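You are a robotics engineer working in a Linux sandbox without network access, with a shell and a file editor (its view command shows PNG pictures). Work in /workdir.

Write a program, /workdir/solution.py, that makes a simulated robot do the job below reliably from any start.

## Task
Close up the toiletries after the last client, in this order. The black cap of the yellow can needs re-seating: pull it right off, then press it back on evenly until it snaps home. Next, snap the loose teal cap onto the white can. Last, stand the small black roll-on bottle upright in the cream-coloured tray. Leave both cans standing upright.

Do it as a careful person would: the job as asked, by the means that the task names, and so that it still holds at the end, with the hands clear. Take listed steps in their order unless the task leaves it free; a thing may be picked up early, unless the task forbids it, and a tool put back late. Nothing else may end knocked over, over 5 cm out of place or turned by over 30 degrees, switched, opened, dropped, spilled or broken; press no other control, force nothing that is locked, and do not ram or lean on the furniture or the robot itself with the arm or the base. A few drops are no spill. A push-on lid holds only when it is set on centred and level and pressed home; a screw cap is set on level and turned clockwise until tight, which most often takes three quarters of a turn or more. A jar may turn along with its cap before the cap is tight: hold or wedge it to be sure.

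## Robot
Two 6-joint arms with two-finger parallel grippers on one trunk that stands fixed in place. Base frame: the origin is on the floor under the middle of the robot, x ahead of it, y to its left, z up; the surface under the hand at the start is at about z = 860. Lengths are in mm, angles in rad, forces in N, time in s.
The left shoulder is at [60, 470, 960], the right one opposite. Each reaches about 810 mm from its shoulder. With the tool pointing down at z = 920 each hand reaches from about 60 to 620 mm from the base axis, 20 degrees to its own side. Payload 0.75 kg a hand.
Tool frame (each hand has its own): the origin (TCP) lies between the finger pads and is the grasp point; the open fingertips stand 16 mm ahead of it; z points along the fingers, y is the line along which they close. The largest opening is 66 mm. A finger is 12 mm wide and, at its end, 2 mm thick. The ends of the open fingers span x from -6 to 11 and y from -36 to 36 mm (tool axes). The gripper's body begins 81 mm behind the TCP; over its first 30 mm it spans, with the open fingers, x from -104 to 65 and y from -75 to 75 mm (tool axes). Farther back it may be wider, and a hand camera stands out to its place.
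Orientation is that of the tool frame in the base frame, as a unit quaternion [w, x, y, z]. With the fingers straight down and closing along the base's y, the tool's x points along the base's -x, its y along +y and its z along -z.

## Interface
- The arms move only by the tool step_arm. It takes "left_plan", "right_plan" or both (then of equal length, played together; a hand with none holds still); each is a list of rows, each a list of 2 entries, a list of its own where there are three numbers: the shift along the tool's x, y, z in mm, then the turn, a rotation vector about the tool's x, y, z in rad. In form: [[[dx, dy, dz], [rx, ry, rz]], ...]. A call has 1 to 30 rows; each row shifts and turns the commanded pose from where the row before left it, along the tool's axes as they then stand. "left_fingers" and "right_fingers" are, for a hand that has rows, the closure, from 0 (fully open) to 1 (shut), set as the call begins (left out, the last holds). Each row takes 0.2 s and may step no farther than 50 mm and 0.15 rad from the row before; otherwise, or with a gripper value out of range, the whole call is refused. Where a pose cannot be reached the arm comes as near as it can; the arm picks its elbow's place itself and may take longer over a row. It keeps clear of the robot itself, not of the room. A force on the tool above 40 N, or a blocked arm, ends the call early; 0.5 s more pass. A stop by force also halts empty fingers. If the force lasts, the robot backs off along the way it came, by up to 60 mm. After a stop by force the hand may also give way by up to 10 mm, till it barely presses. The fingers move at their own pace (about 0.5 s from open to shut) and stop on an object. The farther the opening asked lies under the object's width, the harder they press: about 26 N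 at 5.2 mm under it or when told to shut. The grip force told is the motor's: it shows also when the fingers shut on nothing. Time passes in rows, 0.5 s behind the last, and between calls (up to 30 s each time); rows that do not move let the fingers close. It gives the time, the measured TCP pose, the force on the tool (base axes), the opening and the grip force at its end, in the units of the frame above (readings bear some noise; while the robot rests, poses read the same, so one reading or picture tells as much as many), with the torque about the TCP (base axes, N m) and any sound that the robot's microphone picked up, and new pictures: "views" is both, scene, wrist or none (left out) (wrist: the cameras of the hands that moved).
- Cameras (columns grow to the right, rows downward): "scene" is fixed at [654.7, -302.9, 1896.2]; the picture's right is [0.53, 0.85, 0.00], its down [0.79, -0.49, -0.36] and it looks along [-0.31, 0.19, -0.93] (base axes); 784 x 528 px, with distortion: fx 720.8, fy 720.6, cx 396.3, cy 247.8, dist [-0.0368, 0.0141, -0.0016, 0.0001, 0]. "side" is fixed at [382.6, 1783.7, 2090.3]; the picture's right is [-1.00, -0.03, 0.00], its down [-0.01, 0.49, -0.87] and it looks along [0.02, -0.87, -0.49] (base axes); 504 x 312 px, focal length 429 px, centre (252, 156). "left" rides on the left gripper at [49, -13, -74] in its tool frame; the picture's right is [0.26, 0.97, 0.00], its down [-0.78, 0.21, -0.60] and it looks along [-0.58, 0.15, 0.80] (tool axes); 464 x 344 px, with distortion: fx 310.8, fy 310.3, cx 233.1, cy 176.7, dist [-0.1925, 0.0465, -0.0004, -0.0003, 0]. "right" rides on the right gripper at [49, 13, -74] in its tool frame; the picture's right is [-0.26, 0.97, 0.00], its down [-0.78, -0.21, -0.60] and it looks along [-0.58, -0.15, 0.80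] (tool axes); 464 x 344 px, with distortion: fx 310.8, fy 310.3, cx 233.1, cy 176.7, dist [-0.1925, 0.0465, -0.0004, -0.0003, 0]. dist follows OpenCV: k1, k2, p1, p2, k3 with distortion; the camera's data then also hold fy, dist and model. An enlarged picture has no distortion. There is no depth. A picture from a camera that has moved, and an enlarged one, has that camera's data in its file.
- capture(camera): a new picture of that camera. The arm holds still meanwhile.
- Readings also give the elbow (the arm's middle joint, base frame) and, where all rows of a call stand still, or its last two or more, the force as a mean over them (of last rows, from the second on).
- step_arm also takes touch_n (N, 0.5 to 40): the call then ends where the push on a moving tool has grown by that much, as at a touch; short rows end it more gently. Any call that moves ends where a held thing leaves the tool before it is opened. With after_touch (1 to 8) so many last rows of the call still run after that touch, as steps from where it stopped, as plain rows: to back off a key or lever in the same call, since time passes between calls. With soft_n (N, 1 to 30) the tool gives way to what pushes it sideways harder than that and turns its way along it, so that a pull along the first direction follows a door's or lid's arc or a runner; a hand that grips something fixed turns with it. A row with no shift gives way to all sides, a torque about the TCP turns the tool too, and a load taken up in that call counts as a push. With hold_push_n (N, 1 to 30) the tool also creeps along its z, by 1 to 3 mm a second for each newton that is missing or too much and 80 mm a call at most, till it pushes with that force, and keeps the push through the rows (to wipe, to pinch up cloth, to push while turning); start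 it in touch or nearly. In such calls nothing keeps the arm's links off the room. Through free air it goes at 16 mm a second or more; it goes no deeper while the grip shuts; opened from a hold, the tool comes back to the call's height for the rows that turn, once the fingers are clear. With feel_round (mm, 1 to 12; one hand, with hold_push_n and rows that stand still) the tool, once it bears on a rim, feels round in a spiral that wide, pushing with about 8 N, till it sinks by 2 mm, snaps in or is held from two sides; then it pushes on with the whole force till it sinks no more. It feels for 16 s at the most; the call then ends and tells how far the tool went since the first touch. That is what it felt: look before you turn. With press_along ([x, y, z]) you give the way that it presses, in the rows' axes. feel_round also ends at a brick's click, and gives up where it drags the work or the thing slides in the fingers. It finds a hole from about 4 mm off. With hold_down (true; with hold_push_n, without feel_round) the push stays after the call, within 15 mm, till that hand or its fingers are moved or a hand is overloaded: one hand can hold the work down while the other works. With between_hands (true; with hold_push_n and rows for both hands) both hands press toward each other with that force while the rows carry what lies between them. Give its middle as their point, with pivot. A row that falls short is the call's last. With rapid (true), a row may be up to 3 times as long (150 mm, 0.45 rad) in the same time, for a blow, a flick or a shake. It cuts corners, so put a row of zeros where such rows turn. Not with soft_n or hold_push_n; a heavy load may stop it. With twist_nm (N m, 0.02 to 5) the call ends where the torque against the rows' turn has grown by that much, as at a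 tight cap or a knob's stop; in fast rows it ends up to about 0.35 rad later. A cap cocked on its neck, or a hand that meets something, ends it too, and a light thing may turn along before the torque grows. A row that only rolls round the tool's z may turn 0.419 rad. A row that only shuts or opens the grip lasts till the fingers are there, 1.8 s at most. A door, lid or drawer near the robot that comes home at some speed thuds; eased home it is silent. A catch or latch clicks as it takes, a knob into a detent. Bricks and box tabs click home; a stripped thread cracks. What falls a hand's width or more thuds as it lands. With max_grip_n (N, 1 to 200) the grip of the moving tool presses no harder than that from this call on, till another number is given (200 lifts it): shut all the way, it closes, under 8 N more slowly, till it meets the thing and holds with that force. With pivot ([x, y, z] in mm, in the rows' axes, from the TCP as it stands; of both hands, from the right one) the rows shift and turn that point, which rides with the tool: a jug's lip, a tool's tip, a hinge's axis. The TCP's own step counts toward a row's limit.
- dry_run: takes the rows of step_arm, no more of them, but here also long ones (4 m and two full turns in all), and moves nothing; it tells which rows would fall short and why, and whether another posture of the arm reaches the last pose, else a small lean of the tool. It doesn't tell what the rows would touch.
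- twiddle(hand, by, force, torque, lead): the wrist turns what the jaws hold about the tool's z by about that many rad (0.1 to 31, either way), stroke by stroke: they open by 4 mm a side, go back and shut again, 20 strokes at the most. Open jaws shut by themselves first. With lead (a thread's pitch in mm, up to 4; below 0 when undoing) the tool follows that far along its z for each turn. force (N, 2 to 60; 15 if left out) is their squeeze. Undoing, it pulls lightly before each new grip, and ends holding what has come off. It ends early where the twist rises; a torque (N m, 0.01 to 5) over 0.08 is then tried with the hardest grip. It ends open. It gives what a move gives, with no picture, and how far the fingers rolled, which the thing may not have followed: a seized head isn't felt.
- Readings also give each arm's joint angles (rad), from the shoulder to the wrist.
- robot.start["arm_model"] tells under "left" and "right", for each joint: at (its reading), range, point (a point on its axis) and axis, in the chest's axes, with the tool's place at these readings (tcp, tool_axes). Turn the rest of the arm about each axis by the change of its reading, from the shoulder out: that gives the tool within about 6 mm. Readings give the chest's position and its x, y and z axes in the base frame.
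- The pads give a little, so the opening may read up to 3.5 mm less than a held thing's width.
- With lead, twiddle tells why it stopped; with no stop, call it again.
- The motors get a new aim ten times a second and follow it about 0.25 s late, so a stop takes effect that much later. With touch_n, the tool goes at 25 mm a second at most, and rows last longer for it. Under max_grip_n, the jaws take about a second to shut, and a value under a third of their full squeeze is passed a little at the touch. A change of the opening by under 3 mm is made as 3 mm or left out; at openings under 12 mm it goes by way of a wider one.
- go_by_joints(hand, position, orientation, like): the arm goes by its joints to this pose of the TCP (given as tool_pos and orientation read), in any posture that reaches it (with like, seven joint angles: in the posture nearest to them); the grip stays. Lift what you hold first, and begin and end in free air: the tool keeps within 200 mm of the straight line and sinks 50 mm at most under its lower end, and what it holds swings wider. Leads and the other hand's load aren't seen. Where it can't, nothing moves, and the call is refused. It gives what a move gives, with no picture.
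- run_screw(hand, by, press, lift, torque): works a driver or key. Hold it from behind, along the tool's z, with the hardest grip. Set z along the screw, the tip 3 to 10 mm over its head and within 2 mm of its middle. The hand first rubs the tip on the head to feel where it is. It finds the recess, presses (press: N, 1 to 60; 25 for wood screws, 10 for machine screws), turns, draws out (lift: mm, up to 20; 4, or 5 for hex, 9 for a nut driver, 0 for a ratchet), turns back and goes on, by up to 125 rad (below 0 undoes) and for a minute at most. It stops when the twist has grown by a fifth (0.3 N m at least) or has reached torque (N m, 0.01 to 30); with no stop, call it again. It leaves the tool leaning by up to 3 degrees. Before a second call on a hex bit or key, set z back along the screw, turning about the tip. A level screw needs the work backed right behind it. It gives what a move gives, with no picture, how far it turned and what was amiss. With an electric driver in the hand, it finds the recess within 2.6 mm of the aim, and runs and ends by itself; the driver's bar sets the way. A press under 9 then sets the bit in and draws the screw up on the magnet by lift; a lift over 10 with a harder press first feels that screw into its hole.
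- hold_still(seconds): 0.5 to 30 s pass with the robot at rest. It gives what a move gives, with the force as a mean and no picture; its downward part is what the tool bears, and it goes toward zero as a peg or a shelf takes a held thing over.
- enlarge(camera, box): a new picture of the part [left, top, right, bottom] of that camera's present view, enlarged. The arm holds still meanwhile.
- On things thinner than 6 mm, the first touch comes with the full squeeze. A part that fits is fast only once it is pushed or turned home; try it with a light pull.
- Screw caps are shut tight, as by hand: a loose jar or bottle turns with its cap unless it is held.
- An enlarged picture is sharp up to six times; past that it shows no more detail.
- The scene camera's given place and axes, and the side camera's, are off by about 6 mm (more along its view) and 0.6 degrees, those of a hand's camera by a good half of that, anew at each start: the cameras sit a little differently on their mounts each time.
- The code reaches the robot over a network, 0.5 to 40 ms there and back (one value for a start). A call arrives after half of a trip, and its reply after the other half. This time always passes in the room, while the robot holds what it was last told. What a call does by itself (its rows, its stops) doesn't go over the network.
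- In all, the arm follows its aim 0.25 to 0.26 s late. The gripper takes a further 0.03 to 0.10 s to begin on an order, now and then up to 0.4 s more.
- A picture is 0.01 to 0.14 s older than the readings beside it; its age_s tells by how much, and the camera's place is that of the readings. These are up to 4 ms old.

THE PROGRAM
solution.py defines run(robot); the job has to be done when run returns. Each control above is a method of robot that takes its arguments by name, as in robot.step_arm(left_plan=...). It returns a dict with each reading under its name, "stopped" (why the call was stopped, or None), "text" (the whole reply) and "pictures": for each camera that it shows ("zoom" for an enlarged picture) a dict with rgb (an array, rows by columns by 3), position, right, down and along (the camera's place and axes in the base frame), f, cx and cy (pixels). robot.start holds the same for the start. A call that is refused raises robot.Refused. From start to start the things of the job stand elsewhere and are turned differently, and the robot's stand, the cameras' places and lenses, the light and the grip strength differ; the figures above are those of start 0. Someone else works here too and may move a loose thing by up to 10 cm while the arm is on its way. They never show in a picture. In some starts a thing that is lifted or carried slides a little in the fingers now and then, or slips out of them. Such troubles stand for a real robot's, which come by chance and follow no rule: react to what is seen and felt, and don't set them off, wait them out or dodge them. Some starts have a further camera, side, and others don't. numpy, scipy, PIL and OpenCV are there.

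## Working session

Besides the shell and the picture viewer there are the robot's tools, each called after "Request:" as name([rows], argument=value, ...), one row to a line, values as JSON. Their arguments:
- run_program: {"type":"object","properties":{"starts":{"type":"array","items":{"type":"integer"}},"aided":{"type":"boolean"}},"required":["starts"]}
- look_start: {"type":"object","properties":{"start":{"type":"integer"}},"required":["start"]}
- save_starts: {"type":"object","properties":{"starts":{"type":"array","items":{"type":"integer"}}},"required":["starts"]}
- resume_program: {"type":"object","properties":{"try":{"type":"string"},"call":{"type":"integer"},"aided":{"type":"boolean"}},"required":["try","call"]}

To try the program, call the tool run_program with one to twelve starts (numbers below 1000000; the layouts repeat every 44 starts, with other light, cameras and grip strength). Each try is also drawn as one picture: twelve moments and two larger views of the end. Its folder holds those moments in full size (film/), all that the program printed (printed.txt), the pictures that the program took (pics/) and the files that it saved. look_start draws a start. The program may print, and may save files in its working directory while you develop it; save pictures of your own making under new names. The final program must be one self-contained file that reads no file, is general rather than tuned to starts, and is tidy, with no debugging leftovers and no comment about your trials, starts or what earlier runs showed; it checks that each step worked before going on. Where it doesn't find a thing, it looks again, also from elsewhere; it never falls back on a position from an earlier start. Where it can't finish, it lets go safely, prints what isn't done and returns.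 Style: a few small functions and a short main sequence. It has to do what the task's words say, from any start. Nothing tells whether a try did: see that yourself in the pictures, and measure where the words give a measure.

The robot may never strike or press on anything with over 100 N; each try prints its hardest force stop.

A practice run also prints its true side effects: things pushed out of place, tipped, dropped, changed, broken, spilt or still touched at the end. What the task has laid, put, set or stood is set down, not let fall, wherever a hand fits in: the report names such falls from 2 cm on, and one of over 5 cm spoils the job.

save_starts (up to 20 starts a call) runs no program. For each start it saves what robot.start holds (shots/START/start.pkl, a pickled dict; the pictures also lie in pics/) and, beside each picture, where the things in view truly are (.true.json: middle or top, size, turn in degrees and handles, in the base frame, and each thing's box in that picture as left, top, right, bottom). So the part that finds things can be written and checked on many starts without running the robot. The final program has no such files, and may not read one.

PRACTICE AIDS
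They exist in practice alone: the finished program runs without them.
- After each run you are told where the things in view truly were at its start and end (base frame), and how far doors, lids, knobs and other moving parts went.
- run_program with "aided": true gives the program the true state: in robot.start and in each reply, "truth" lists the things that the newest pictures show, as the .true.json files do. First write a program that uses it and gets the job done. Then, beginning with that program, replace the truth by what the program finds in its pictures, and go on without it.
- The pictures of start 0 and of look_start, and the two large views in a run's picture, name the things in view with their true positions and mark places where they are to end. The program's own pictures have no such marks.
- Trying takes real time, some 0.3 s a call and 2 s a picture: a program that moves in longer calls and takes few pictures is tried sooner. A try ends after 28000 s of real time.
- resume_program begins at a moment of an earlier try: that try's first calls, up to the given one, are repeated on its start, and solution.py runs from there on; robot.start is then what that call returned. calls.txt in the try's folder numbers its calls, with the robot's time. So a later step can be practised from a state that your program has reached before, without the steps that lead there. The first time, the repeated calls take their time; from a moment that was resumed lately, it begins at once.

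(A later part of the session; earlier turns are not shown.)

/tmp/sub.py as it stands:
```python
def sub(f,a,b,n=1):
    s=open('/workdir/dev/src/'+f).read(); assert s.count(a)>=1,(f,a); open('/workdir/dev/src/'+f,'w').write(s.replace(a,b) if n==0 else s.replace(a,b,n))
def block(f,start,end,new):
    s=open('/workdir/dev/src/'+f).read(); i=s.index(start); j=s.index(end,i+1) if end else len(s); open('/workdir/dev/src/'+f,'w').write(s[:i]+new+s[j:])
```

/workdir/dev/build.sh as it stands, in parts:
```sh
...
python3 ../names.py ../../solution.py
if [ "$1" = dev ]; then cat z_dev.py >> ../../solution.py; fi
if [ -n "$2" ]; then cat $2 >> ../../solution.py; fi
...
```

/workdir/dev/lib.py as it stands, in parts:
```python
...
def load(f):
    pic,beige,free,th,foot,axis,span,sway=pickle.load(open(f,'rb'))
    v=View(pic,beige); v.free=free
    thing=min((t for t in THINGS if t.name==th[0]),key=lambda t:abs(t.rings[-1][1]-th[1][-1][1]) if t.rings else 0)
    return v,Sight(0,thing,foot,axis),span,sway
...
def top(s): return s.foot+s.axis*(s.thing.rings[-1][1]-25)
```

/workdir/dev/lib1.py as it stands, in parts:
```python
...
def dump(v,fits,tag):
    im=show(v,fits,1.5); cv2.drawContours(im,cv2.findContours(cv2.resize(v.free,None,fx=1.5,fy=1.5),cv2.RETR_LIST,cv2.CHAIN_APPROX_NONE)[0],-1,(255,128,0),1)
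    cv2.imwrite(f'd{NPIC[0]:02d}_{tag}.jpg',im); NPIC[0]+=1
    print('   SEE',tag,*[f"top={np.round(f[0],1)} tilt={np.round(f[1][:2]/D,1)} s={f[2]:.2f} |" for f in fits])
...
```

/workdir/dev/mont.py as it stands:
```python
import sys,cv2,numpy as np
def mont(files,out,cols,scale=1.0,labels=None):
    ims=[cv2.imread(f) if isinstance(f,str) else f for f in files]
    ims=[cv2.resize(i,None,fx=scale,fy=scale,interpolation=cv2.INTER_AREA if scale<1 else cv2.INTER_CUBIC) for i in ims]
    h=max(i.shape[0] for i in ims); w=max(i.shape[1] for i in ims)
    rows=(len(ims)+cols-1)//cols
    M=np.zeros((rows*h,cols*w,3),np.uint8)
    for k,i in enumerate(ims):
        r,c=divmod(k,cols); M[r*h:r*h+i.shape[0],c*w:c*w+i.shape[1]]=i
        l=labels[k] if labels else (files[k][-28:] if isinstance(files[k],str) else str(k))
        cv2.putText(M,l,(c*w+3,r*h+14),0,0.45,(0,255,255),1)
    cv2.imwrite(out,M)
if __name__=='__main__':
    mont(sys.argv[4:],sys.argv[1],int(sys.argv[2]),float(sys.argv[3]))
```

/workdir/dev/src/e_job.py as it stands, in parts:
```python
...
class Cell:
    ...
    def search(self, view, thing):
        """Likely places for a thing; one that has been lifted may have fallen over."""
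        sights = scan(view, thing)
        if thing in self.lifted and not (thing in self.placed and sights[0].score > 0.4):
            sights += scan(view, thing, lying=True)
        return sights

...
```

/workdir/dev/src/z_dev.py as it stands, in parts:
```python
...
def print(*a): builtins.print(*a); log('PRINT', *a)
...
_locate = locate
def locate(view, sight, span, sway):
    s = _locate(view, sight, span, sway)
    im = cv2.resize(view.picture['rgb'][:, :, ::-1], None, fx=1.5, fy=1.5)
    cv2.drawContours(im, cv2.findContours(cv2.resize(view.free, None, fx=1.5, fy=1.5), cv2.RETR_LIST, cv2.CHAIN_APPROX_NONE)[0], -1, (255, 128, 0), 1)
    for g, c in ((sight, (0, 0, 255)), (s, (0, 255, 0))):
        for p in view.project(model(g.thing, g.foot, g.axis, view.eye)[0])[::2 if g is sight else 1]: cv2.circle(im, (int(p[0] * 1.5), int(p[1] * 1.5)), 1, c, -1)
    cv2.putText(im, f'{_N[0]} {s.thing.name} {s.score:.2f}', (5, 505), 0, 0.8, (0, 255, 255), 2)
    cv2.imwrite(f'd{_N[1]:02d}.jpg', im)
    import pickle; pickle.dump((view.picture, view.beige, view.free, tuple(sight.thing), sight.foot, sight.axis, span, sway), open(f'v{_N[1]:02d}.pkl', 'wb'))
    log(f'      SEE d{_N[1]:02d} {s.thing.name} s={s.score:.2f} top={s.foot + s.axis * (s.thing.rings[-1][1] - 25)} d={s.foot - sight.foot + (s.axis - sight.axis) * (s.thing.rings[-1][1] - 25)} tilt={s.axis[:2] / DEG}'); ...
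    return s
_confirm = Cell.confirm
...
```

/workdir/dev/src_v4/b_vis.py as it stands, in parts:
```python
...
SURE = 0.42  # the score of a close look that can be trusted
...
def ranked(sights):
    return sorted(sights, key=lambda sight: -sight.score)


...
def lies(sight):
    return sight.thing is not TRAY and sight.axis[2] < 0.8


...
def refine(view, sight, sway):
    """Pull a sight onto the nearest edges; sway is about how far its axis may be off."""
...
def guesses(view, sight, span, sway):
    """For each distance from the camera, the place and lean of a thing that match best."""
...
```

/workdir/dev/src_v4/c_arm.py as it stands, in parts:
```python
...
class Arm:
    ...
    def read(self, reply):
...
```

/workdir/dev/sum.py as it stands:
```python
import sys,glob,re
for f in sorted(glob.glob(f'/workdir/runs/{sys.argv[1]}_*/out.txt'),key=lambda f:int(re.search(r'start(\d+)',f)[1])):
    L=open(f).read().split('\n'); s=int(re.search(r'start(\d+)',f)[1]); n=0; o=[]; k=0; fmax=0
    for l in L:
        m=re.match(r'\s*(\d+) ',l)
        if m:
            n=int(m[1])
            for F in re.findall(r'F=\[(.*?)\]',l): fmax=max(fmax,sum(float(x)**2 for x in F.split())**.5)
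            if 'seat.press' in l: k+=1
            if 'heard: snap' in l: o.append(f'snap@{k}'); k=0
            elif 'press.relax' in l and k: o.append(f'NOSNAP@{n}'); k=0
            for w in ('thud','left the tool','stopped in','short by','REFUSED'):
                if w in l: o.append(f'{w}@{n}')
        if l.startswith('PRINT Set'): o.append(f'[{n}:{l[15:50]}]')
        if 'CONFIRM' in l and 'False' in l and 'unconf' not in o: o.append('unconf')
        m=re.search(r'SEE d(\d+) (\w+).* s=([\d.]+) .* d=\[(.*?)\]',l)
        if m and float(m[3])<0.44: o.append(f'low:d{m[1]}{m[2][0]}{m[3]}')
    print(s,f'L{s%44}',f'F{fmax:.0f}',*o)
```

```bash
cd /workdir; python3 dev/sum.py 041; ls runs/041_start171 | head -80 | tr '\n' ' '; ls runs/041_start171/film; python3 -c "
from PIL import Image
print(Image.open('runs/041_start171/film.png').size)"
```

```text
166 L34 F21 snap@3 snap@3
167 L35 F31 snap@4 snap@3
168 L36 F30 snap@3 snap@3
169 L37 F29 snap@3 snap@4
170 L38 F26 snap@2 [72:the white can may have been moved] snap@4
171 L39 F32 [26:the yellow can may have been moved] snap@4 low:d19w0.40 low:d20w0.40 [102:the white can is not where it was] low:d21w0.40 low:d22w0.42 [110:the white can may have been moved] low:d23w0.39 low:d24w0.42 low:d25w0.29 low:d26w0.32 [122:the white can is not where it was] snap@2
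172 L40 F28 snap@4 snap@2
173 L41 F28 snap@5 snap@3 left the tool@143 stopped in@143 [143:the roll-on slipped in the fingers] left the tool@161 stopped in@161 [161:the roll-on slipped in the fingers]
174 L42 F29 snap@4 [95:the white can may have been moved] snap@4
175 L43 F29 snap@3 snap@3
176 L0 F34 snap@2 snap@4
177 L1 F32 snap@4 snap@4
calls.txt d00.jpg d01.jpg d02.jpg d03.jpg d04.jpg d05.jpg d06.jpg d07.jpg d08.jpg d09.jpg d10.jpg d11.jpg d12.jpg d13.jpg d14.jpg d15.jpg d16.jpg d17.jpg d18.jpg d19.jpg d20.jpg d21.jpg d22.jpg d23.jpg d24.jpg d25.jpg d26.jpg d27.jpg d28.jpg d29.jpg d30.jpg d31.jpg d32.jpg d33.jpg d34.jpg d35.jpg d36.jpg d37.jpg d38.jpg d39.jpg d40.jpg d41.jpg d42.jpg d43.jpg d44.jpg d45.jpg film film.png out.txt pics printed.txt rec.pkl solution.py v00.pkl v01.pkl v02.pkl v03.pkl v04.pkl v05.pkl v06.pkl v07.pkl v08.pkl v09.pkl v10.pkl v11.pkl v12.pkl v13.pkl v14.pkl v15.pkl v16.pkl v17.pkl v18.pkl v19.pkl v20.pkl v21.pkl v22.pkl v23.pkl v24.pkl v25.pkl 00_0s.png
01_20s.png
02_37s.png
03_54s.png
04_79s.png
05_100s.png
06_119s.png
07_149s.png
08_180s.png
09_205s.png
10_241s.png
11_270s.png
(1280, 1000)
```

```bash
cd /workdir; grep -n -E "SURVEY|PRINT|SEE|PLAN|CONFIRM" runs/041_start171/out.txt | sed 's/  */ /g' | cut -c1-220 | head -70
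```

```text
4: SURVEY tray [ 561. -248.] 0.70 | roll-on [ 419. -364.] 0.55 | yellow can* [552. -34.] 0.54 | white can [574. 67.] 0.49 | teal cap [437. 219.] 0.66 |
5: PLAN plan_slide (28.3 (right h120/y42/p12 h120/y41/p12))
9: SEE d00 yellow can s=0.65 top=[ 563.9 -35.3 1032.7] d=[11.6 -0.9 -1.6] tilt=[ 1.7 -1.9]
11: SEE d01 yellow can s=0.67 top=[ 564.1 -35.1 1033.7] d=[0.2 0.2 1. ] tilt=[ 1.6 -1.9]
13: SEE d02 yellow can s=0.67 top=[ 562.4 -35.4 1033.6] d=[-1.7 -0.2 -0.1] tilt=[ 1.5 -1.9]
24: SURVEY tray [ 561. -247.] 0.71 | yellow can* [525. -63.] 0.59 | roll-on [ 419. -364.] 0.55 | white can [574. 67.] 0.52 | teal cap [437. 219.] 0.65 |
25: PLAN plan_pull (29.0 (left h100/y-49/p6 h176/y41/p42))
29: SEE d03 yellow can s=0.63 top=[ 554.4 -27.8 1030.5] d=[29.7 35.2 -3.8] tilt=[2.9 1.2]
30:PRINT Setback: the yellow can may have been moved
34: SURVEY tray [ 561. -247.] 0.72 | yellow can* [525. -63.] 0.60 | roll-on [ 419. -364.] 0.55 | white can [574. 67.] 0.52 | teal cap [437. 219.] 0.65 |
35: PLAN plan_pull (29.0 (left h100/y-49/p6 h176/y41/p42))
39: SEE d04 yellow can s=0.62 top=[ 556.2 -28.3 1032.2] d=[31.5 34.6 -2.1] tilt=[4.2 0.8]
41: SEE d05 yellow can s=0.63 top=[ 557.5 -32.4 1039.1] d=[ 1.3 -4.1 6.8] tilt=[3.5 1.2]
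43: SEE d06 yellow can s=0.58 top=[ 555.1 -33.9 1039.7] d=[-2.4 -1.5 0.6] tilt=[3.6 1.3]
48: SEE d07 yellow can s=0.68 top=[ 530.2 -60.2 1032.2] d=[ 5.5 2.7 -2.1] tilt=[ 1.9 -2.2]
50: SEE d08 yellow can s=0.70 top=[ 529.9 -60.5 1033.2] d=[-0.2 -0.3 1. ] tilt=[ 1.8 -2. ]
52: SEE d09 yellow can s=0.69 top=[ 529.4 -60.4 1033.7] d=[-0.5 0.1 0.5] tilt=[ 1.9 -2. ]
55: SEE d10 yellow can s=0.68 top=[ 529.6 -60.4 1033.7] d=[ 0.2 -0.1 -0. ] tilt=[ 2.2 -1.9]
60: SEE d11 black cap s=0.70 top=[ 530.5 -60.8 1092. ] d=[ 0. -0. 0.] tilt=[ 2.1 -1.8]
63: SEE d12 black cap s=0.71 top=[ 529.2 -58.9 1047.1] d=[-0. -0.1 -0.1] tilt=[ 2.2 -1.7]
64: SEE d13 yellow can s=0.59 top=[ 527.3 -58.9 1014.8] d=[-1.6 0.9 0.4] tilt=[ 2.2 -1.9]
66: SEE d14 black cap s=0.70 top=[ 528.1 -59.2 1043.3] d=[-0. 0. -0.] tilt=[ 2.2 -2. ]
67: SEE d15 yellow can s=0.64 top=[ 527.5 -58.6 1014.7] d=[ 0.2 0.3 -0.1] tilt=[ 2.2 -1.9]
85: SURVEY tray [ 560. -246.] 0.71 | yellow can* [526. -62.] 0.62 | roll-on [ 419. -364.] 0.55 | white can [574. 67.] 0.52 | teal cap [437. 219.] 0.66 |
86: PLAN plan_slide (28.3 (right h120/y41/p12 h120/y42/p12))
90: SEE d16 yellow can s=0.66 top=[ 536.3 -65. 1032.3] d=[10.1 -3. -2. ] tilt=[ 2. -1.8]
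92: SEE d17 yellow can s=0.68 top=[ 536.9 -64.4 1033.8] d=[0.6 0.6 1.4] tilt=[ 1.7 -1.8]
94: SEE d18 yellow can s=0.66 top=[ 535.3 -64.7 1033.4] d=[-1.6 -0.4 -0.4] tilt=[ 1.6 -1.8]
105: SURVEY tray [ 559. -248.] 0.70 | roll-on [ 419. -364.] 0.56 | yellow can* [551. -34.] 0.54 | white can [574. 67.] 0.50 | teal cap [437. 219.] 0.66 |
106: PLAN plan_transfer (22.8 (left h25/y-44/p38 h25/y-38/p38))
109: SEE d19 white can s=0.40 top=[ 600.7 19.8 1052.6] d=[ 26.3 -47.6 37.6] tilt=[4.2 3. ]
111: SEE d20 white can s=0.40 top=[ 594. 27.6 1052.2] d=[ 19.6 -39.8 37.2] tilt=[3.1 3.8]
112:PRINT Setback: the white can is not where it was
115: SURVEY tray [ 561. -252.] 0.70 | roll-on [ 419. -364.] 0.56 | yellow can* [552. -34.] 0.54 | white can [574. 67.] 0.49 | teal cap [437. 219.] 0.65 |
116: PLAN plan_transfer (22.8 (left h25/y-44/p38 h25/y-38/p38))
119: SEE d21 white can s=0.40 top=[ 600.8 19.5 1052.6] d=[ 26.4 -48. 37.6] tilt=[4.5 2.7]
121: SEE d22 white can s=0.42 top=[ 595.9 25.8 1053.1] d=[ 21.4 -41.6 38.1] tilt=[3.4 3.7]
122:PRINT Setback: the white can may have been moved
125: SURVEY tray [ 559. -248.] 0.70 | roll-on [ 419. -364.] 0.56 | yellow can* [552. -34.] 0.55 | white can [574. 67.] 0.49 | teal cap [437. 219.] 0.67 |
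126: PLAN plan_transfer (22.8 (left h25/y-44/p38 h25/y-38/p38))
129: SEE d23 white can s=0.39 top=[ 600.2 20. 1053. ] d=[ 25.7 -47.4 38. ] tilt=[4.3 2.9]
131: SEE d24 white can s=0.42 top=[ 595.5 26.3 1052.8] d=[ 21.1 -41.2 37.8] tilt=[2.8 4.1]
133: SEE d25 white can s=0.29 top=[ 597.6 30.8 1061.2] d=[2.1 4.5 8.3] tilt=[2.8 4. ]
135: SEE d26 white can s=0.32 top=[ 593.9 41.5 1047.7] d=[-1.7 15.3 -5.2] tilt=[4. 2.1]
136:PRINT Setback: the white can is not where it was
142: SURVEY tray [ 561. -252.] 0.71 | yellow can* [552. -34.] 0.55 | roll-on [ 419. -364.] 0.54 | white can [574. 67.] 0.49 | teal cap [437. 219.] 0.66 |
143: PLAN plan_transfer (22.8 (left h25/y-44/p38 h25/y-38/p38))
146: SEE d27 white can s=0.47 top=[ 582.6 87.1 1010.8] d=[ 8.1 19.7 -4.2] tilt=[3.4 2.8]
148: SEE d28 white can s=0.50 top=[ 580.9 87.9 1015.7] d=[-1.7 0.8 4.9] tilt=[3.5 2.7]
150: SEE d29 white can s=0.51 top=[ 581.6 86.7 1015.5] d=[ 0.7 -1.2 -0.2] tilt=[3.5 2.7]
154: SEE d30 teal cap s=0.71 top=[456.4 241.4 887.8] d=[19.7 22.4 5.3] tilt=[2.3 2.9]
156: SEE d31 teal cap s=0.65 top=[455.2 241.2 889.7] d=[-1.2 -0.2 2. ] tilt=[2.1 2.8]
158: SEE d32 teal cap s=0.65 top=[453.1 241.2 888.4] d=[-2.1 0. -1.4] tilt=[2. 2.8]
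162: SEE d33 teal cap s=0.71 top=[453.3 240.8 907.4] d=[-0.2 -0.6 -0.1] tilt=[0.9 3.1]
166: SEE d34 teal cap s=0.69 top=[ 450.9 51.7 1110.7] d=[ 1.2 -0.6 0.6] tilt=[ 4.6 -2.9]
167: SEE d35 white can s=0.52 top=[ 570.8 82.3 1004.6] d=[-10.8 -4.4 -10.9] tilt=[3.8 2.9]
169: SEE d36 teal cap s=0.74 top=[ 584.8 86.6 1105.6] d=[-0.1 0. -0. ] tilt=[3.4 4. ]
173: SEE d37 teal cap s=0.71 top=[ 583. 88.4 1050.6] d=[-0.2 0.1 -0. ] tilt=[2.9 3. ]
174: SEE d38 white can s=0.57 top=[ 581. 85. 1015.6] d=[-0.6 -1.7 0.1] tilt=[3.5 2.7]
176: SEE d39 teal cap s=0.72 top=[ 582.5 86.7 1040.1] d=[ 0.1 -0. -0. ] tilt=[3.9 2.7]
177: SEE d40 white can s=0.57 top=[ 581.1 85.7 1015.6] d=[0.2 0.6 0. ] tilt=[3.5 2.8]
187: SURVEY tray [ 561. -247.] 0.70 | white can* [570. 67.] 0.58 | yellow can* [551. -34.] 0.56 | roll-on [ 419. -364.] 0.55 |
188: PLAN plan_transfer (27.0 (right h42/y16/p80 h42/y44/p80))
189: PLAN plan_transfer (27.0 (right h42/y16/p80 h42/y44/p80))
192: SEE d41 roll-on s=0.57 top=[ 419.3 -360.2 922.5] d=[-0.2 4. -0.5] tilt=[ 2.2 -0.5]
194: SEE d42 roll-on s=0.56 top=[ 419.2 -359.5 923. ] d=[-0. 0.8 0.5] tilt=[ 2.2 -0.7]
196: SEE d43 roll-on s=0.59 top=[ 419.1 -358.4 923.2] d=[-0.1 1.1 0.3] tilt=[ 2.2 -0.7]
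200: SEE d44 roll-on s=0.62 top=[ 418.8 -357.5 935.8] d=[ 0.3 0.8 -3.1] tilt=[ 1.2 -0.3]
203: SEE d45 roll-on s=0.67 top=[ 561.1 -240. 984. ] d=[ 0.1 0.5 -7.1] tilt=[ 3. -0.9]
212: SURVEY tray [ 560. -246.] 0.65 | white can* [570. 67.] 0.58 | yellow can* [551. -34.] 0.55 | roll-on [ 563. -247.] 0.54 |
```

```bash
cd /workdir; R=runs/041_start171; python3 dev/mont.py /tmp/m.png 3 0.75 $R/d19.jpg $R/d20.jpg $R/d24.jpg $R/d25.jpg $R/d26.jpg $R/d27.jpg
```

```text
(no output)
```

View /tmp/m.png

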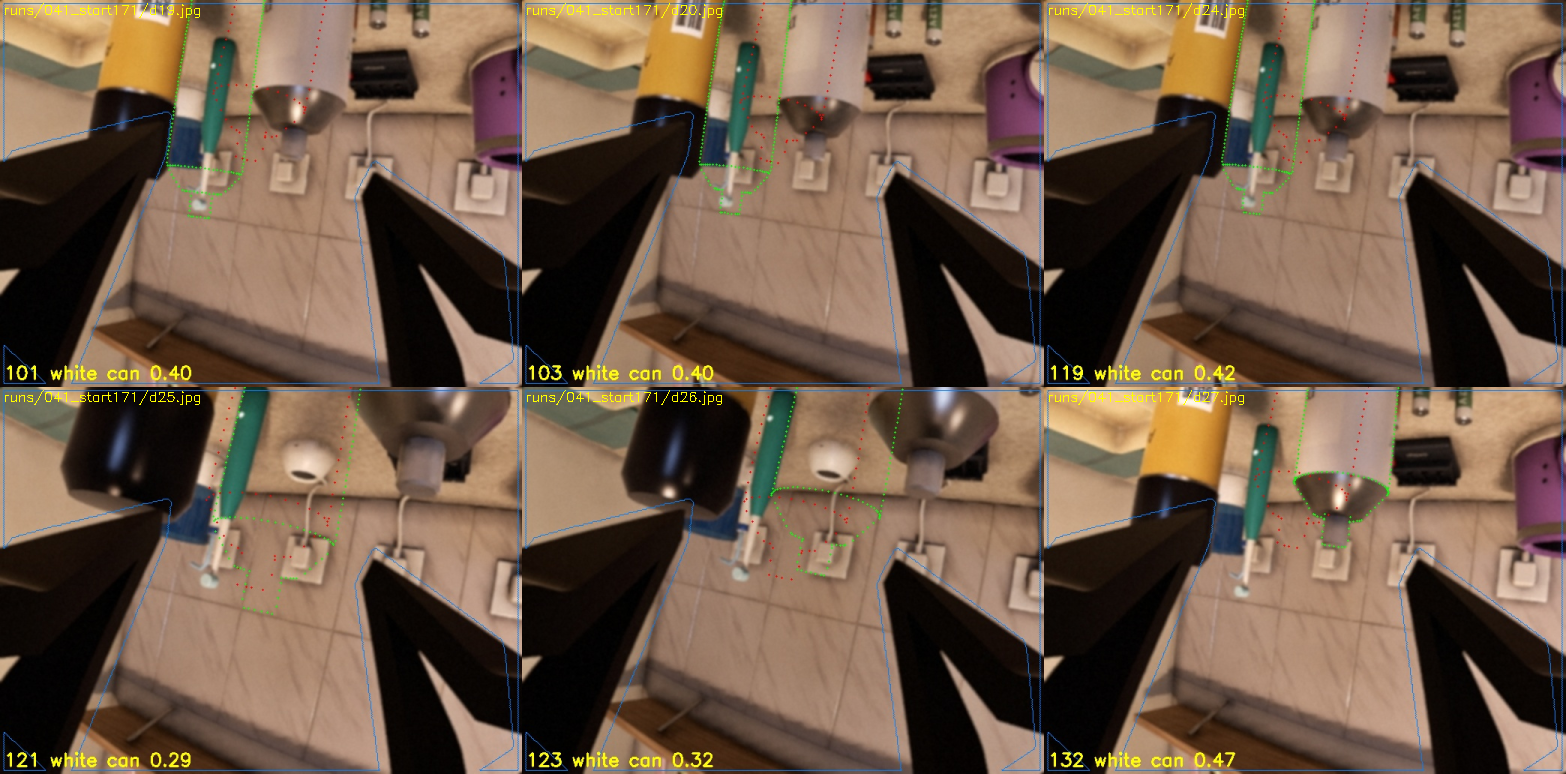

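```bash
cd /workdir; cat dev/lib.py | head -40; ls -d runs/0[2-4]* | sed 's/_start.*//' | uniq -c | tr '\n' ' '; ls runs/*/v*.pkl | wc -l; du -sh runs; df -h . | tail -1
```

```text
import sys,time,types,pickle,glob,os,re
sys.path.insert(0,'/workdir/dev')
exec(''.join(open('/workdir/dev/src/'+f).read() for f in ('a_geo.py','b_vis.py','c_arm.py','d_plan.py','e_job.py')))
np.set_printoptions(precision=1,suppress=True,linewidth=200)
THINGS=[YELLOW_CAN,YELLOW_OPEN,WHITE_CAN,WHITE_OPEN,BLACK_CAP,TEAL_CAP,ROLL_ON,TRAY]
def load(f):
    pic,beige,free,th,foot,axis,span,sway=pickle.load(open(f,'rb'))
    v=View(pic,beige); v.free=free
    thing=min((t for t in THINGS if t.name==th[0]),key=lambda t:abs(t.rings[-1][1]-th[1][-1][1]) if t.rings else 0)
    return v,Sight(0,thing,foot,axis),span,sway
def draw(view,sights,txt='',z=1.5):
    im=cv2.resize(view.picture['rgb'][:,:,::-1],None,fx=z,fy=z)
    for g,c in zip(sights,((0,255,0),(0,0,255),(255,0,255),(255,255,0))):
        for p in view.project(model(g.thing,g.foot,g.axis,view.eye)[0]): cv2.circle(im,(int(p[0]*z),int(p[1]*z)),1,c,-1)
    cv2.putText(im,txt,(5,im.shape[0]-10),0,0.5*z,(0,255,255),2); return im
def top(s): return s.foot+s.axis*(s.thing.rings[-1][1]-25)
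      1 runs/020       5 runs/022       8 runs/023      12 runs/024       6 runs/025       1 runs/026       8 runs/027       6 runs/028      12 runs/029       8 runs/030       8 runs/031      12 runs/032      12 runs/039      12 runs/040      12 runs/041 4963
6.4G	runs
/dev/vda        252G  8.7G   73G  11% /
```

```bash
cd /workdir; cat > dev/t20.py <<'EOF'
# first looks from saved runs, with the place confirmed by the following look
exec(open('/workdir/dev/lib.py').read())
cases=[]
for d in sorted(glob.glob('/workdir/runs/0[234]*')):
    if not os.path.exists(d+'/out.txt'): continue
    S={}
    for l in open(d+'/out.txt'):
        m=re.search(r'SEE d(\d+) (.*) s=([\d.]+) top=\[(.*?)\] d=\[(.*?)\]',l)
        if m: S[int(m[1])]=(m[2],float(m[3]),np.array(m[4].split(),float),np.array(m[5].split(),float))
    for k,(n,s,t,dd) in S.items():
        f=f'{d}/v{k:02d}.pkl'
        if not os.path.exists(f): continue
        p=pickle.load(open(f,'rb'))
        if p[6]>=40:
            ok=k+2 in S and S[k+1][0]==n and S[k+1][1]>0.44 and S[k+2][1]>0.44 and np.linalg.norm(S[k+1][3])<13
            cases.append((f,n,s,t,dd,ok,p[5][2]<0.8))
pickle.dump(cases,open('/workdir/dev/first.pkl','wb'))
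print(len(cases),sum(c[5] for c in cases))
for n in sorted({c[1] for c in cases}):
    D=np.array([c[4] for c in cases if c[1]==n and c[5] and not c[6]]); s=np.array([c[2] for c in cases if c[1]==n and c[5]])
    if len(D): print(n,len(D),'xy',np.percentile(np.hypot(D[:,0],D[:,1]),[50,90,99,100]),'z',np.percentile(D[:,2],[0,1,10,50,90,99,100]),'score',np.percentile(s*100,[0,5,50]))
for c in cases:
    if not c[5]: print(c[0][14:],c[1],c[2],c[4],c[6])
EOF
python3 dev/t20.py | head -60
```

```text
777 683
roll-on 138 xy [11.7 23.9 52.6 68.3] z [-13.9 -11.4  -5.6  -0.9   2.5   6.3   6.6] score [50. 53. 59.]
teal cap 100 xy [15.1 30.4 49.2 51.2] z [-11.6 -10.9  -6.6   0.5   6.3   9.3  10.9] score [64. 65. 69.]
white can 140 xy [11.8 26.3 51.9 96.7] z [-13.8 -13.   -7.3   0.9   5.4  56.   61.5] score [28.  46.9 57. ]
yellow can 286 xy [12.9 33.7 59.5 84.2] z [-18.7 -17.7  -9.4  -0.7   6.5  11.   11.8] score [48. 61. 66.]
023_start20/v32.pkl yellow can 0.49 [9.6 8.1 0.4] False
023_start20/v34.pkl yellow can 0.5 [ -6.2  21.  -13. ] False
023_start20/v41.pkl yellow can 0.49 [ 41.3  44.2 -13. ] False
025_start0/v04.pkl roll-on 0.56 [-10.4   2.6   5.2] True
025_start0/v10.pkl roll-on 0.54 [-9.5  2.5  4.8] True
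025_start4/v04.pkl roll-on 0.71 [-1.7  1.  -2.8] True
027_start13/v22.pkl roll-on 0.57 [15.7  8.8  2.3] False
027_start16/v22.pkl roll-on 0.37 [ 8.6 -1.  28.9] True
027_start16/v23.pkl roll-on 0.47 [ 13.1  -4.7 -46.2] True
027_start16/v24.pkl roll-on 0.44 [10.9 15.6 50.8] True
027_start16/v25.pkl roll-on 0.34 [16.4 -7.3 32.7] True
027_start16/v26.pkl roll-on 0.45 [21.3 35.5 18.4] True
027_start2/v04.pkl roll-on 0.49 [-21.7 -35.2 -19.4] True
027_start27/v00.pkl roll-on 0.47 [-0.1 33.2 -6.9] False
027_start8/v16.pkl roll-on 0.56 [-0.5  4.3 28.8] True
029_start91/v24.pkl roll-on 0.52 [ 3.  18.4 -3.1] False
029_start91/v27.pkl roll-on 0.53 [ 2.7 14.6 -1.2] False
029_start91/v30.pkl roll-on 0.51 [ 1.7 14.  -0.2] False
029_start94/v24.pkl roll-on 0.49 [-8.3  4.   2.4] False
030_start100/v12.pkl white can 0.37 [-56.3  20.7  35.4] False
030_start100/v13.pkl white can 0.37 [-56.2  20.6  35.6] False
030_start101/v18.pkl white can 0.36 [ 20.9 -51.1  55.2] False
030_start101/v19.pkl white can 0.39 [ 39.1 -70.9  35.4] False
030_start101/v34.pkl roll-on 0.25 [ 14.  -32.5  -6.5] False
030_start101/v35.pkl roll-on 0.28 [  1.5 -36.   -2.6] False
030_start102/v18.pkl white can 0.27 [ 7.4 54.1 23.2] False
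030_start102/v19.pkl white can 0.28 [ 24.2 -11.9  50.3] False
030_start103/v18.pkl white can 0.37 [94.5  5.1 12.9] False
030_start103/v38.pkl roll-on 0.47 [-3.   5.9 -3.4] False
030_start104/v00.pkl yellow can 0.58 [-48.5  22.    7. ] False
030_start104/v15.pkl white can 0.3 [ 39.5 -14.1  45.3] False
030_start104/v16.pkl white can 0.32 [ 83.9 -39.9  11.3] False
030_start104/v20.pkl teal cap 0.34 [ 29.9 -36.4  46.6] False
030_start104/v21.pkl teal cap 0.39 [-67.7   1.9   3.7] False
030_start105/v12.pkl white can 0.35 [ 16.8 -35.7  24.7] False
030_start105/v13.pkl white can 0.33 [ 16.9 -36.7   5.2] False
030_start99/v13.pkl white can 0.33 [-21.3  31.9  32.9] False
030_start99/v29.pkl roll-on 0.45 [31.4  7.9 -4.9] False
031_start100/v00.pkl yellow can 0.69 [-0.3 35.  11.6] False
031_start100/v01.pkl yellow can 0.7 [ 25.4 -38.4   5. ] False
031_start100/v17.pkl yellow can 0.67 [ 26.6 -36.2   6. ] False
031_start100/v21.pkl white can 0.29 [-7.8 19.7 26.5] False
031_start107/v00.pkl yellow can 0.34 [ 48.5 -20.1  31.4] False
031_start107/v01.pkl yellow can 0.35 [ 48.7 -19.9  31.3] False
031_start107/v18.pkl teal cap 0.66 [39.6 33.1  3.2] False
031_start108/v00.pkl yellow can 0.38 [35.6 -2.4  0.2] False
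031_start108/v01.pkl yellow can 0.64 [38.8 41.   0. ] False
031_start108/v23.pkl white can 0.36 [30.1 31.4 21.6] False
031_start108/v24.pkl white can 0.55 [-49.4  33.2   0.8] False
031_start108/v28.pkl teal cap 0.37 [ 27.5 -19.7  44.8] False
031_start108/v29.pkl teal cap 0.38 [ 26.9 -19.1  44.7] False
031_start108/v57.pkl roll-on 0.31 [-14.4  12.3  -8. ] False
031_start108/v58.pkl roll-on 0.33 [-13.6  12.7  -8.3] False
031_start109/v19.pkl white can 0.33 [ 9.6 -5.  59.3] False
031_start109/v24.pkl teal cap 0.67 [42.6 46.2  2.9] False
```

```bash
cd /workdir; cat > dev/t21.py <<'EOF'
exec(open('/workdir/dev/lib.py').read())
cv2.setNumThreads(1)
cases=[c for c in pickle.load(open('/workdir/dev/first.pkl','rb')) if c[5] and not c[6] and abs(c[4][2])<25 and c[2]>0.44 and c[0][14:17]>='029']
part=int(sys.argv[1])
def tiles(view,sight,span,sway,step=32,small=18,keep=3):
    rough=[]
    for x,y in product((-step,0,step),repeat=2):
        rough+=ranked(guesses(view,sight._replace(foot=sight.foot+[x,y,0]),small,sway))[:keep]
    return ranked(refine(view,g,sway) for g in rough)[0]
V={'old':locate,'t3':tiles,'t9':lambda *a:tiles(*a,keep=9)}
rng=np.random.default_rng(part)
res={k:[] for k in V}; T={k:0 for k in V}
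sel=[c for c in cases if c[1]=='white can']+[c for c in cases if c[1]!='white can'][::3]
for c in sel[part::2]:
    v,s,span,sway=load(c[0])
    a=rng.uniform(0,6.283); r=50*rng.uniform(0,1)**0.5
    s=s._replace(foot=s.foot+c[4]+[r*np.cos(a),r*np.sin(a),rng.uniform(-15,15)])
    line=''
    for k,f in V.items():
        t=time.time(); o=f(v,s,45,0.06); T[k]+=time.time()-t
        e=np.linalg.norm(top(o)-c[3]); res[k].append((e,o.score,c[1]=='white can'))
        line+=f' {k} e={e:.0f} s={o.score:.2f}'
    if any(res[k][-1][0]>6 for k in V): print(c[0][14:],c[1],c[2],f'r={r:.0f}',line,flush=True)
for k in V:
    R=np.array(res[k]); print(k,len(R),'miss>6',(R[:,0]>6).sum(),'>15',(R[:,0]>15).sum(),'false accept',((R[:,0]>15)&(R[:,1]>SURE)).sum(),'t',T[k]/len(R))
EOF
(python3 dev/t21.py 0 > /tmp/a0.txt &  python3 dev/t21.py 1 > /tmp/a1.txt; wait); cat /tmp/a0.txt /tmp/a1.txt | head -70
```

```text
Still running in the background as job /tmp/bash_jobs.1000/33cab85e438d (pid 13568).
```

```bash
cat /tmp/bash_jobs.1000/33cab85e438d/stdout | head -70
```

```text
031_start110/v15.pkl white can 0.53 r=47  old e=61 s=0.44 t3 e=0 s=0.53 t9 e=0 s=0.53
032_start153/v17.pkl white can 0.57 r=50  old e=109 s=0.47 t3 e=0 s=0.57 t9 e=0 s=0.57
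old 121 miss>6 2 >15 2 false accept 2 t 1.5080991638593437
t3 121 miss>6 0 >15 0 false accept 0 t 1.6009810364936008
t9 121 miss>6 0 >15 0 false accept 0 t 2.4784724298587517
029_start98/v17.pkl white can 0.58 r=26  old e=45 s=0.38 t3 e=0 s=0.58 t9 e=0 s=0.58
old 120 miss>6 1 >15 1 false accept 0 t 1.456870710849762
t3 120 miss>6 0 >15 0 false accept 0 t 1.5383159577846528
t9 120 miss>6 0 >15 0 false accept 0 t 2.3984356900056203
```

```bash
cd /workdir; cp -r dev/src dev/src_v5; cat > dev/t22.py <<'EOF'
exec(open('/workdir/dev/lib.py').read())
cv2.setNumThreads(1)
old=locate
def new(view, sight, span, sway):
    feet = [sight.foot]
    if span > 40:
        feet = [sight.foot + 0.7 * span * np.r_[xy, 0] for xy in product((-1, 0, 1), repeat=2)]
    elif span > 18:
        feet.append(ranked(guesses(view, sight, span, sway))[0].foot)
    rough = [guess for foot in feet for guess in guesses(view, sight._replace(foot=foot), min(span, 18), sway)]
    return ranked(refine(view, guess, sway) for guess in rough)[0]
part=int(sys.argv[1])
cases=pickle.load(open('/workdir/dev/first.pkl','rb'))
fs=[c[0] for c in cases if not c[5] or c[6] or abs(c[4][2])>=25 or c[2]<=0.44]
mid=[]
for f in sorted(glob.glob('/workdir/runs/0[234]*/v*.pkl')):
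    sp=pickle.load(open(f,'rb'))[6]
    if 15<sp<40 and sp!=20: mid.append(f)
print(len(fs),len(mid))
for f in (fs+mid)[part::2]:
    v,s,span,sway=load(f)
    a,b=old(v,s,span,sway),new(v,s,span,sway)
    e=np.linalg.norm(top(a)-top(b))
    if e>3 and max(a.score,b.score)>0.39: print(f[14:],s.thing.name,'LIES'*lies(s),span,f'old {a.score:.2f}',top(a)-top(s),f'new {b.score:.2f}',top(b)-top(s),flush=True)
EOF
(python3 dev/t22.py 0 > /tmp/a0.txt &  python3 dev/t22.py 1 > /tmp/a1.txt; wait); cat /tmp/a0.txt /tmp/a1.txt | sort | sed 's/  */ /g' | head -70
```

```text
Traceback (most recent call last):
Traceback (most recent call last):
  File "/workdir/dev/t22.py", line 17, in <module>
    sp=pickle.load(open(f,'rb'))[6]
       ~~~~~~~~~~~~~~~~~~~~~~~~~^^^
  File "/workdir/dev/t22.py", line 17, in <module>
    sp=pickle.load(open(f,'rb'))[6]
       ~~~~~~~~~~~~~~~~~~~~~~~~~^^^
KeyError: 6
KeyError: 6
```

```bash
cd /workdir; sed -i "s#runs/0\[234\]\*/v\*.pkl#runs/0[234]*/v[0-9][0-9].pkl#; s#    sp=pickle.load(open(f,'rb'))\[6\]#    sp=pickle.load(open(f,'rb')); sp=sp[6] if isinstance(sp,tuple) else 0#" dev/t22.py
(python3 dev/t22.py 0 > /tmp/a0.txt &  python3 dev/t22.py 1 > /tmp/a1.txt; wait); cat /tmp/a0.txt /tmp/a1.txt | sort | sed 's/  */ /g' | head -70
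```

```text
120 130
120 130Traceback (most recent call last):
  File "/workdir/dev/t22.py", line 24, in <module>
    if e>3 and max(a.score,b.score)>0.39: print(f[14:],s.thing.name,'LIES'*lies(s),span,f'old {a.score:.2f}',top(a)-top(s),f'new {b.score:.2f}',top(b)-top(s),flush=True)
                                                                    ~~~~~~^~~~~~~~
TypeError: can't multiply sequence by non-int of type 'numpy.bool'
Traceback (most recent call last):
  File "/workdir/dev/t22.py", line 24, in <module>
    if e>3 and max(a.score,b.score)>0.39: print(f[14:],s.thing.name,'LIES'*lies(s),span,f'old {a.score:.2f}',top(a)-top(s),f'new {b.score:.2f}',top(b)-top(s),flush=True)
                                                                    ~~~~~~^~~~~~~~
TypeError: can't multiply sequence by non-int of type 'numpy.bool'
```

```bash
cd /workdir; sed -i "s#'LIES'\*lies(s)#'LIES'*int(lies(s))#" dev/t22.py
(python3 dev/t22.py 0 > /tmp/a0.txt &  python3 dev/t22.py 1 > /tmp/a1.txt; wait); cat /tmp/a0.txt /tmp/a1.txt | sort | sed 's/  */ /g' | head -70
```

```text
023_start20/v21.pkl black cap 28 old 0.41 [-0.4 1.5 -4.5] new 0.36 [ 9.1 5.3 -9.1]
023_start20/v29.pkl black cap 28 old 0.49 [14.2 8.5 -2.2] new 0.45 [8. 3.9 2.7]
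023_start20/v32.pkl yellow can 45 old 0.46 [ 1.7 8.9 -1.1] new 0.49 [4.8 0.8 1.1]
023_start20/v34.pkl yellow can 45 old 0.46 [ 3.1 9.1 -1.8] new 0.50 [6.6 0.6 0.6]
025_start0/v20.pkl roll-on 24 old 0.39 [-11. 0.3 2.5] new 0.34 [-6.2 -0. 9.3]
027_start2/v04.pkl roll-on LIES 45 old 0.47 [-13.5 18.4 36.9] new 0.42 [-15.1 12.9 29.1]
027_start2/v06.pkl roll-on LIES 45 old 0.52 [-14.2 15.9 35.8] new 0.43 [-22.4 -37.8 -19.9]
027_start2/v13.pkl roll-on LIES 24 old 0.45 [-0.7 -6.8 -4.3] new 0.33 [-0.5 3.7 -5.1]
027_start2/v18.pkl roll-on LIES 24 old 0.43 [ 2.9 12.8 1.6] new 0.38 [-0.1 -0.1 3.6]
027_start2/v25.pkl roll-on LIES 24 old 0.45 [0.6 9.7 3.7] new 0.44 [-1.1 -0.4 -1.1]
027_start35/v04.pkl roll-on LIES 45 old 0.46 [1.7 3.7 0.2] new 0.49 [-10.9 29.6 12.2]
027_start35/v17.pkl roll-on LIES 24 old 0.45 [-1.1 -9.7 -2.7] new 0.44 [-0.9 -5.3 -3.8]
027_start8/v16.pkl roll-on LIES 45 old 0.51 [-0.5 4.3 28.8] new 0.51 [ 1.3 7.3 25.2]
029_start91/v30.pkl roll-on 45 old 0.51 [ 1.7 14. -0.2] new 0.52 [ 2.9 18.4 -3. ]
030_start100/v13.pkl white can 55 old 0.37 [-56.2 20.6 35.6] new 0.40 [ 92.1 14.4 -10.1]
030_start101/v19.pkl white can 55 old 0.39 [ 39.1 -70.9 35.4] new 0.41 [ 31.1 -62.4 1.4]
030_start102/v18.pkl white can 45 old 0.27 [ 7.4 54.1 23.2] new 0.50 [-29.9 -47.3 -10.2]
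030_start102/v19.pkl white can 55 old 0.28 [ 24.2 -11.9 50.3] new 0.49 [-30. -47.1 -10.2]
030_start103/v19.pkl white can 55 old 0.38 [96.6 4.1 11.7] new 0.44 [ 16.7 18.5 -23.7]
030_start104/v00.pkl yellow can 45 old 0.58 [-48.5 22. 7. ] new 0.68 [-54.6 27.1 4.4]
030_start104/v15.pkl white can 45 old 0.30 [ 39.5 -14.1 45.3] new 0.59 [-46.1 41.7 0.7]
030_start104/v16.pkl white can 55 old 0.32 [ 83.9 -39.9 11.3] new 0.59 [-46.1 41.7 0.7]
030_start104/v21.pkl teal cap 55 old 0.39 [-67.7 1.9 3.7] new 0.69 [-64.4 -32.6 -13.2]
031_start100/v21.pkl white can 45 old 0.29 [-7.8 19.7 26.5] new 0.50 [-22.4 -49.8 3.2]
031_start100/v22.pkl white can 55 old 0.32 [-42.2 -26.5 61.5] new 0.51 [-22.4 -49.8 3.3]
031_start107/v01.pkl yellow can 55 old 0.35 [ 48.7 -19.9 31.3] new 0.45 [-43.6 57.1 15. ]
031_start107/v14.pkl white can 45 old 0.44 [-25.9 9.9 48.3] new 0.54 [29.5 29.9 2.9]
031_start107/v32.pkl teal cap 24 old 0.40 [-2.6 2.3 8.4] new 0.39 [ 4.4 -2.4 4.9]
031_start107/v56.pkl teal cap 24 old 0.49 [ 4.4 -5.9 -10.4] new 0.45 [ 1.3 -1.8 -3.8]
031_start108/v00.pkl yellow can 45 old 0.38 [35.6 -2.4 0.2] new 0.63 [38.8 41. 0. ]
031_start108/v23.pkl white can 45 old 0.36 [30.1 31.4 21.6] new 0.56 [-49. 33.1 0.4]
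031_start108/v57.pkl roll-on 45 old 0.31 [-14.4 12.3 -8. ] new 0.51 [-45.5 48.3 -9.4]
031_start108/v58.pkl roll-on 55 old 0.33 [-13.6 12.7 -8.3] new 0.51 [-44.6 48.7 -7.5]
031_start109/v19.pkl white can 45 old 0.33 [ 9.6 -5. 59.3] new 0.59 [-19. -48.5 -3.9]
031_start109/v20.pkl white can 55 old 0.33 [ 9.8 -5.3 59.2] new 0.59 [-19. -48.6 -4.1]
031_start110/v18.pkl teal cap 45 old 0.41 [ 6.7 31.5 53.8] new 0.26 [ 34. -32.6 -0.6]
031_start110/v19.pkl teal cap 55 old 0.49 [ 6.9 31.1 48.8] new 0.27 [ 45.9 -38.5 3.1]
031_start111/v27.pkl teal cap 45 old 0.43 [ 76.4 -15.3 18.3] new 0.29 [-27.1 21.8 1.1]
031_start113/v15.pkl white can 45 old 0.27 [ 35.1 -44.3 25.6] new 0.45 [-38.4 -49.6 2.4]
041_start171/v19.pkl white can 45 old 0.40 [ 26.3 -47.6 37.6] new 0.47 [ 9.8 18.8 -4.9]
041_start171/v20.pkl white can 55 old 0.40 [ 19.6 -39.8 37.2] new 0.48 [10.1 20.2 -5.9]
041_start171/v21.pkl white can 45 old 0.40 [ 26.4 -48. 37.6] new 0.48 [ 8.2 19.5 -4.4]
041_start171/v22.pkl white can 55 old 0.42 [ 21.4 -41.6 38.1] new 0.48 [ 9.5 20.2 -5.4]
041_start171/v23.pkl white can 45 old 0.39 [ 25.7 -47.4 38. ] new 0.47 [ 8.7 19.1 -4.2]
041_start171/v24.pkl white can 55 old 0.42 [ 21.1 -41.2 37.8] new 0.48 [ 9.8 20.3 -5.2]
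120 130
120 130
```

```bash
cd /workdir; python3 - <<'EOF'
exec(open('/workdir/dev/sub.py').read())
block('b_vis.py','def locate(',None,'''def locate(view, sight, span, sway):
    """Find a thing in a close view, within span of where it is expected and about sway of its lean."""
    if span > 40 and not lies(sight):  # it stands on the worktop, which is searched patch by patch
        feet = [sight.foot + 0.7 * span * np.r_[xy, 0] for xy in product((-1, 0, 1), repeat=2)]
        return ranked(locate(view, sight._replace(foot=foot), 18, sway) for foot in feet)[0]
    rough = guesses(view, sight, span, sway)
    if span > 18:  # a long shift changes the outline, so search afresh round the best guess and round the expected place
        for foot in (ranked(rough)[0].foot, sight.foot):
            rough += guesses(view, sight._replace(foot=foot), 15, sway)
    return ranked(refine(view, guess, sway) for guess in rough)[0]
''')
# the dev logger must not log the inner patch searches
sub('z_dev.py','''def locate(view, sight, span, sway):
    s = _locate(view, sight, span, sway)
''','''def locate(view, sight, span, sway):
    s = _locate(view, sight, span, sway)
    if span == 18: return s
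''')
EOF
python3 - <<'EOF'
import glob,re,numpy as np,collections
per=collections.defaultdict(list)
for f in sorted(glob.glob('/workdir/runs/0[34]*/out.txt')+glob.glob('/workdir/runs/029*/out.txt')):
    if f[14:17] in('030','031'): continue
    for l in open(f):
        m=re.search(r'SEE d(\d+) (.*) s=([\d.]+) top=\[(.*?)\] d=\[(.*?)\]',l)
        if m: per[f[14:-8],m[2]].append(float(m[3]))
for n in ('white can','roll-on','yellow can','teal cap','black cap'):
    L=sorted((min(v),np.median(v),k[0],v) for k,v in per.items() if k[1]==n)
    print(n,len(L))
    for x in L[:10 if n in('white can','roll-on') else 3]: print('  ',x[2],x[3])
EOF
```

```text
white can 59
   041_start171 [0.4, 0.4, 0.4, 0.42, 0.39, 0.42, 0.29, 0.32, 0.47, 0.5, 0.51, 0.52, 0.57, 0.57]
   032_start145 [0.35, 0.35, 0.36, 0.35, 0.36, 0.35, 0.36, 0.34, 0.35, 0.34, 0.35, 0.35, 0.35, 0.34]
   029_start97 [0.59, 0.61, 0.55, 0.56, 0.41, 0.5]
   029_start90 [0.57, 0.59, 0.52, 0.56, 0.43]
   039_start1104 [0.54, 0.48, 0.46, 0.51, 0.49]
   032_start149 [0.52, 0.52, 0.52, 0.55, 0.46, 0.58]
   039_start152 [0.55, 0.52, 0.51, 0.51, 0.46, 0.48, 0.56, 0.56, 0.57, 0.58, 0.56, 0.56]
   032_start146 [0.59, 0.61, 0.58, 0.62, 0.47, 0.59]
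   029_start91 [0.53, 0.52, 0.48, 0.56, 0.53, 0.57]
   040_start163 [0.53, 0.48, 0.49, 0.58, 0.59]
roll-on 60
   029_start91 [0.52, 0.45, 0.35, 0.53, 0.49, 0.39, 0.51, 0.5, 0.43, 0.35, 0.54, 0.49, 0.49, 0.26, 0.37, 0.21, 0.36, 0.22, 0.27, 0.51]
   032_start151 [0.6, 0.61, 0.55, 0.31, 0.54, 0.5, 0.52, 0.59]
   032_start149 [0.5, 0.52, 0.54, 0.62, 0.34, 0.59]
   040_start1025 [0.57, 0.56, 0.62, 0.34, 0.57, 0.59, 0.61]
   040_start161 [0.62, 0.59, 0.58, 0.6, 0.35, 0.62]
   029_start94 [0.49, 0.45, 0.44, 0.53, 0.56]
   041_start173 [0.56, 0.55, 0.56, 0.57, 0.57, 0.55, 0.57, 0.61, 0.52, 0.51, 0.44, 0.5, 0.51, 0.54, 0.58, 0.57, 0.57, 0.58, 0.65]
   029_start72 [0.54, 0.53, 0.47, 0.61, 0.57]
   029_start90 [0.6, 0.54, 0.47, 0.54, 0.59]
   039_start1071 [0.59, 0.55, 0.47, 0.53, 0.63]
yellow can 60
   040_start163 [0.65, 0.66, 0.58, 0.69, 0.68, 0.66, 0.65, 0.42, 0.52]
   040_start162 [0.64, 0.64, 0.65, 0.71, 0.71, 0.69, 0.69, 0.44, 0.59, 0.56]
   032_start149 [0.66, 0.66, 0.63, 0.68, 0.69, 0.7, 0.7, 0.44, 0.51]
teal cap 58
   039_start145 [0.7, 0.68, 0.59, 0.69, 0.75, 0.51, 0.58, 0.6]
   040_start163 [0.69, 0.68, 0.56, 0.68, 0.76, 0.7, 0.72, 0.71]
   029_start72 [0.68, 0.63, 0.57, 0.68, 0.74, 0.75, 0.73, 0.73]
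black cap 60
   032_start150 [0.72, 0.47, 0.7, 0.7]
   029_start94 [0.72, 0.62, 0.72]
   041_start174 [0.75, 0.64, 0.67]
```

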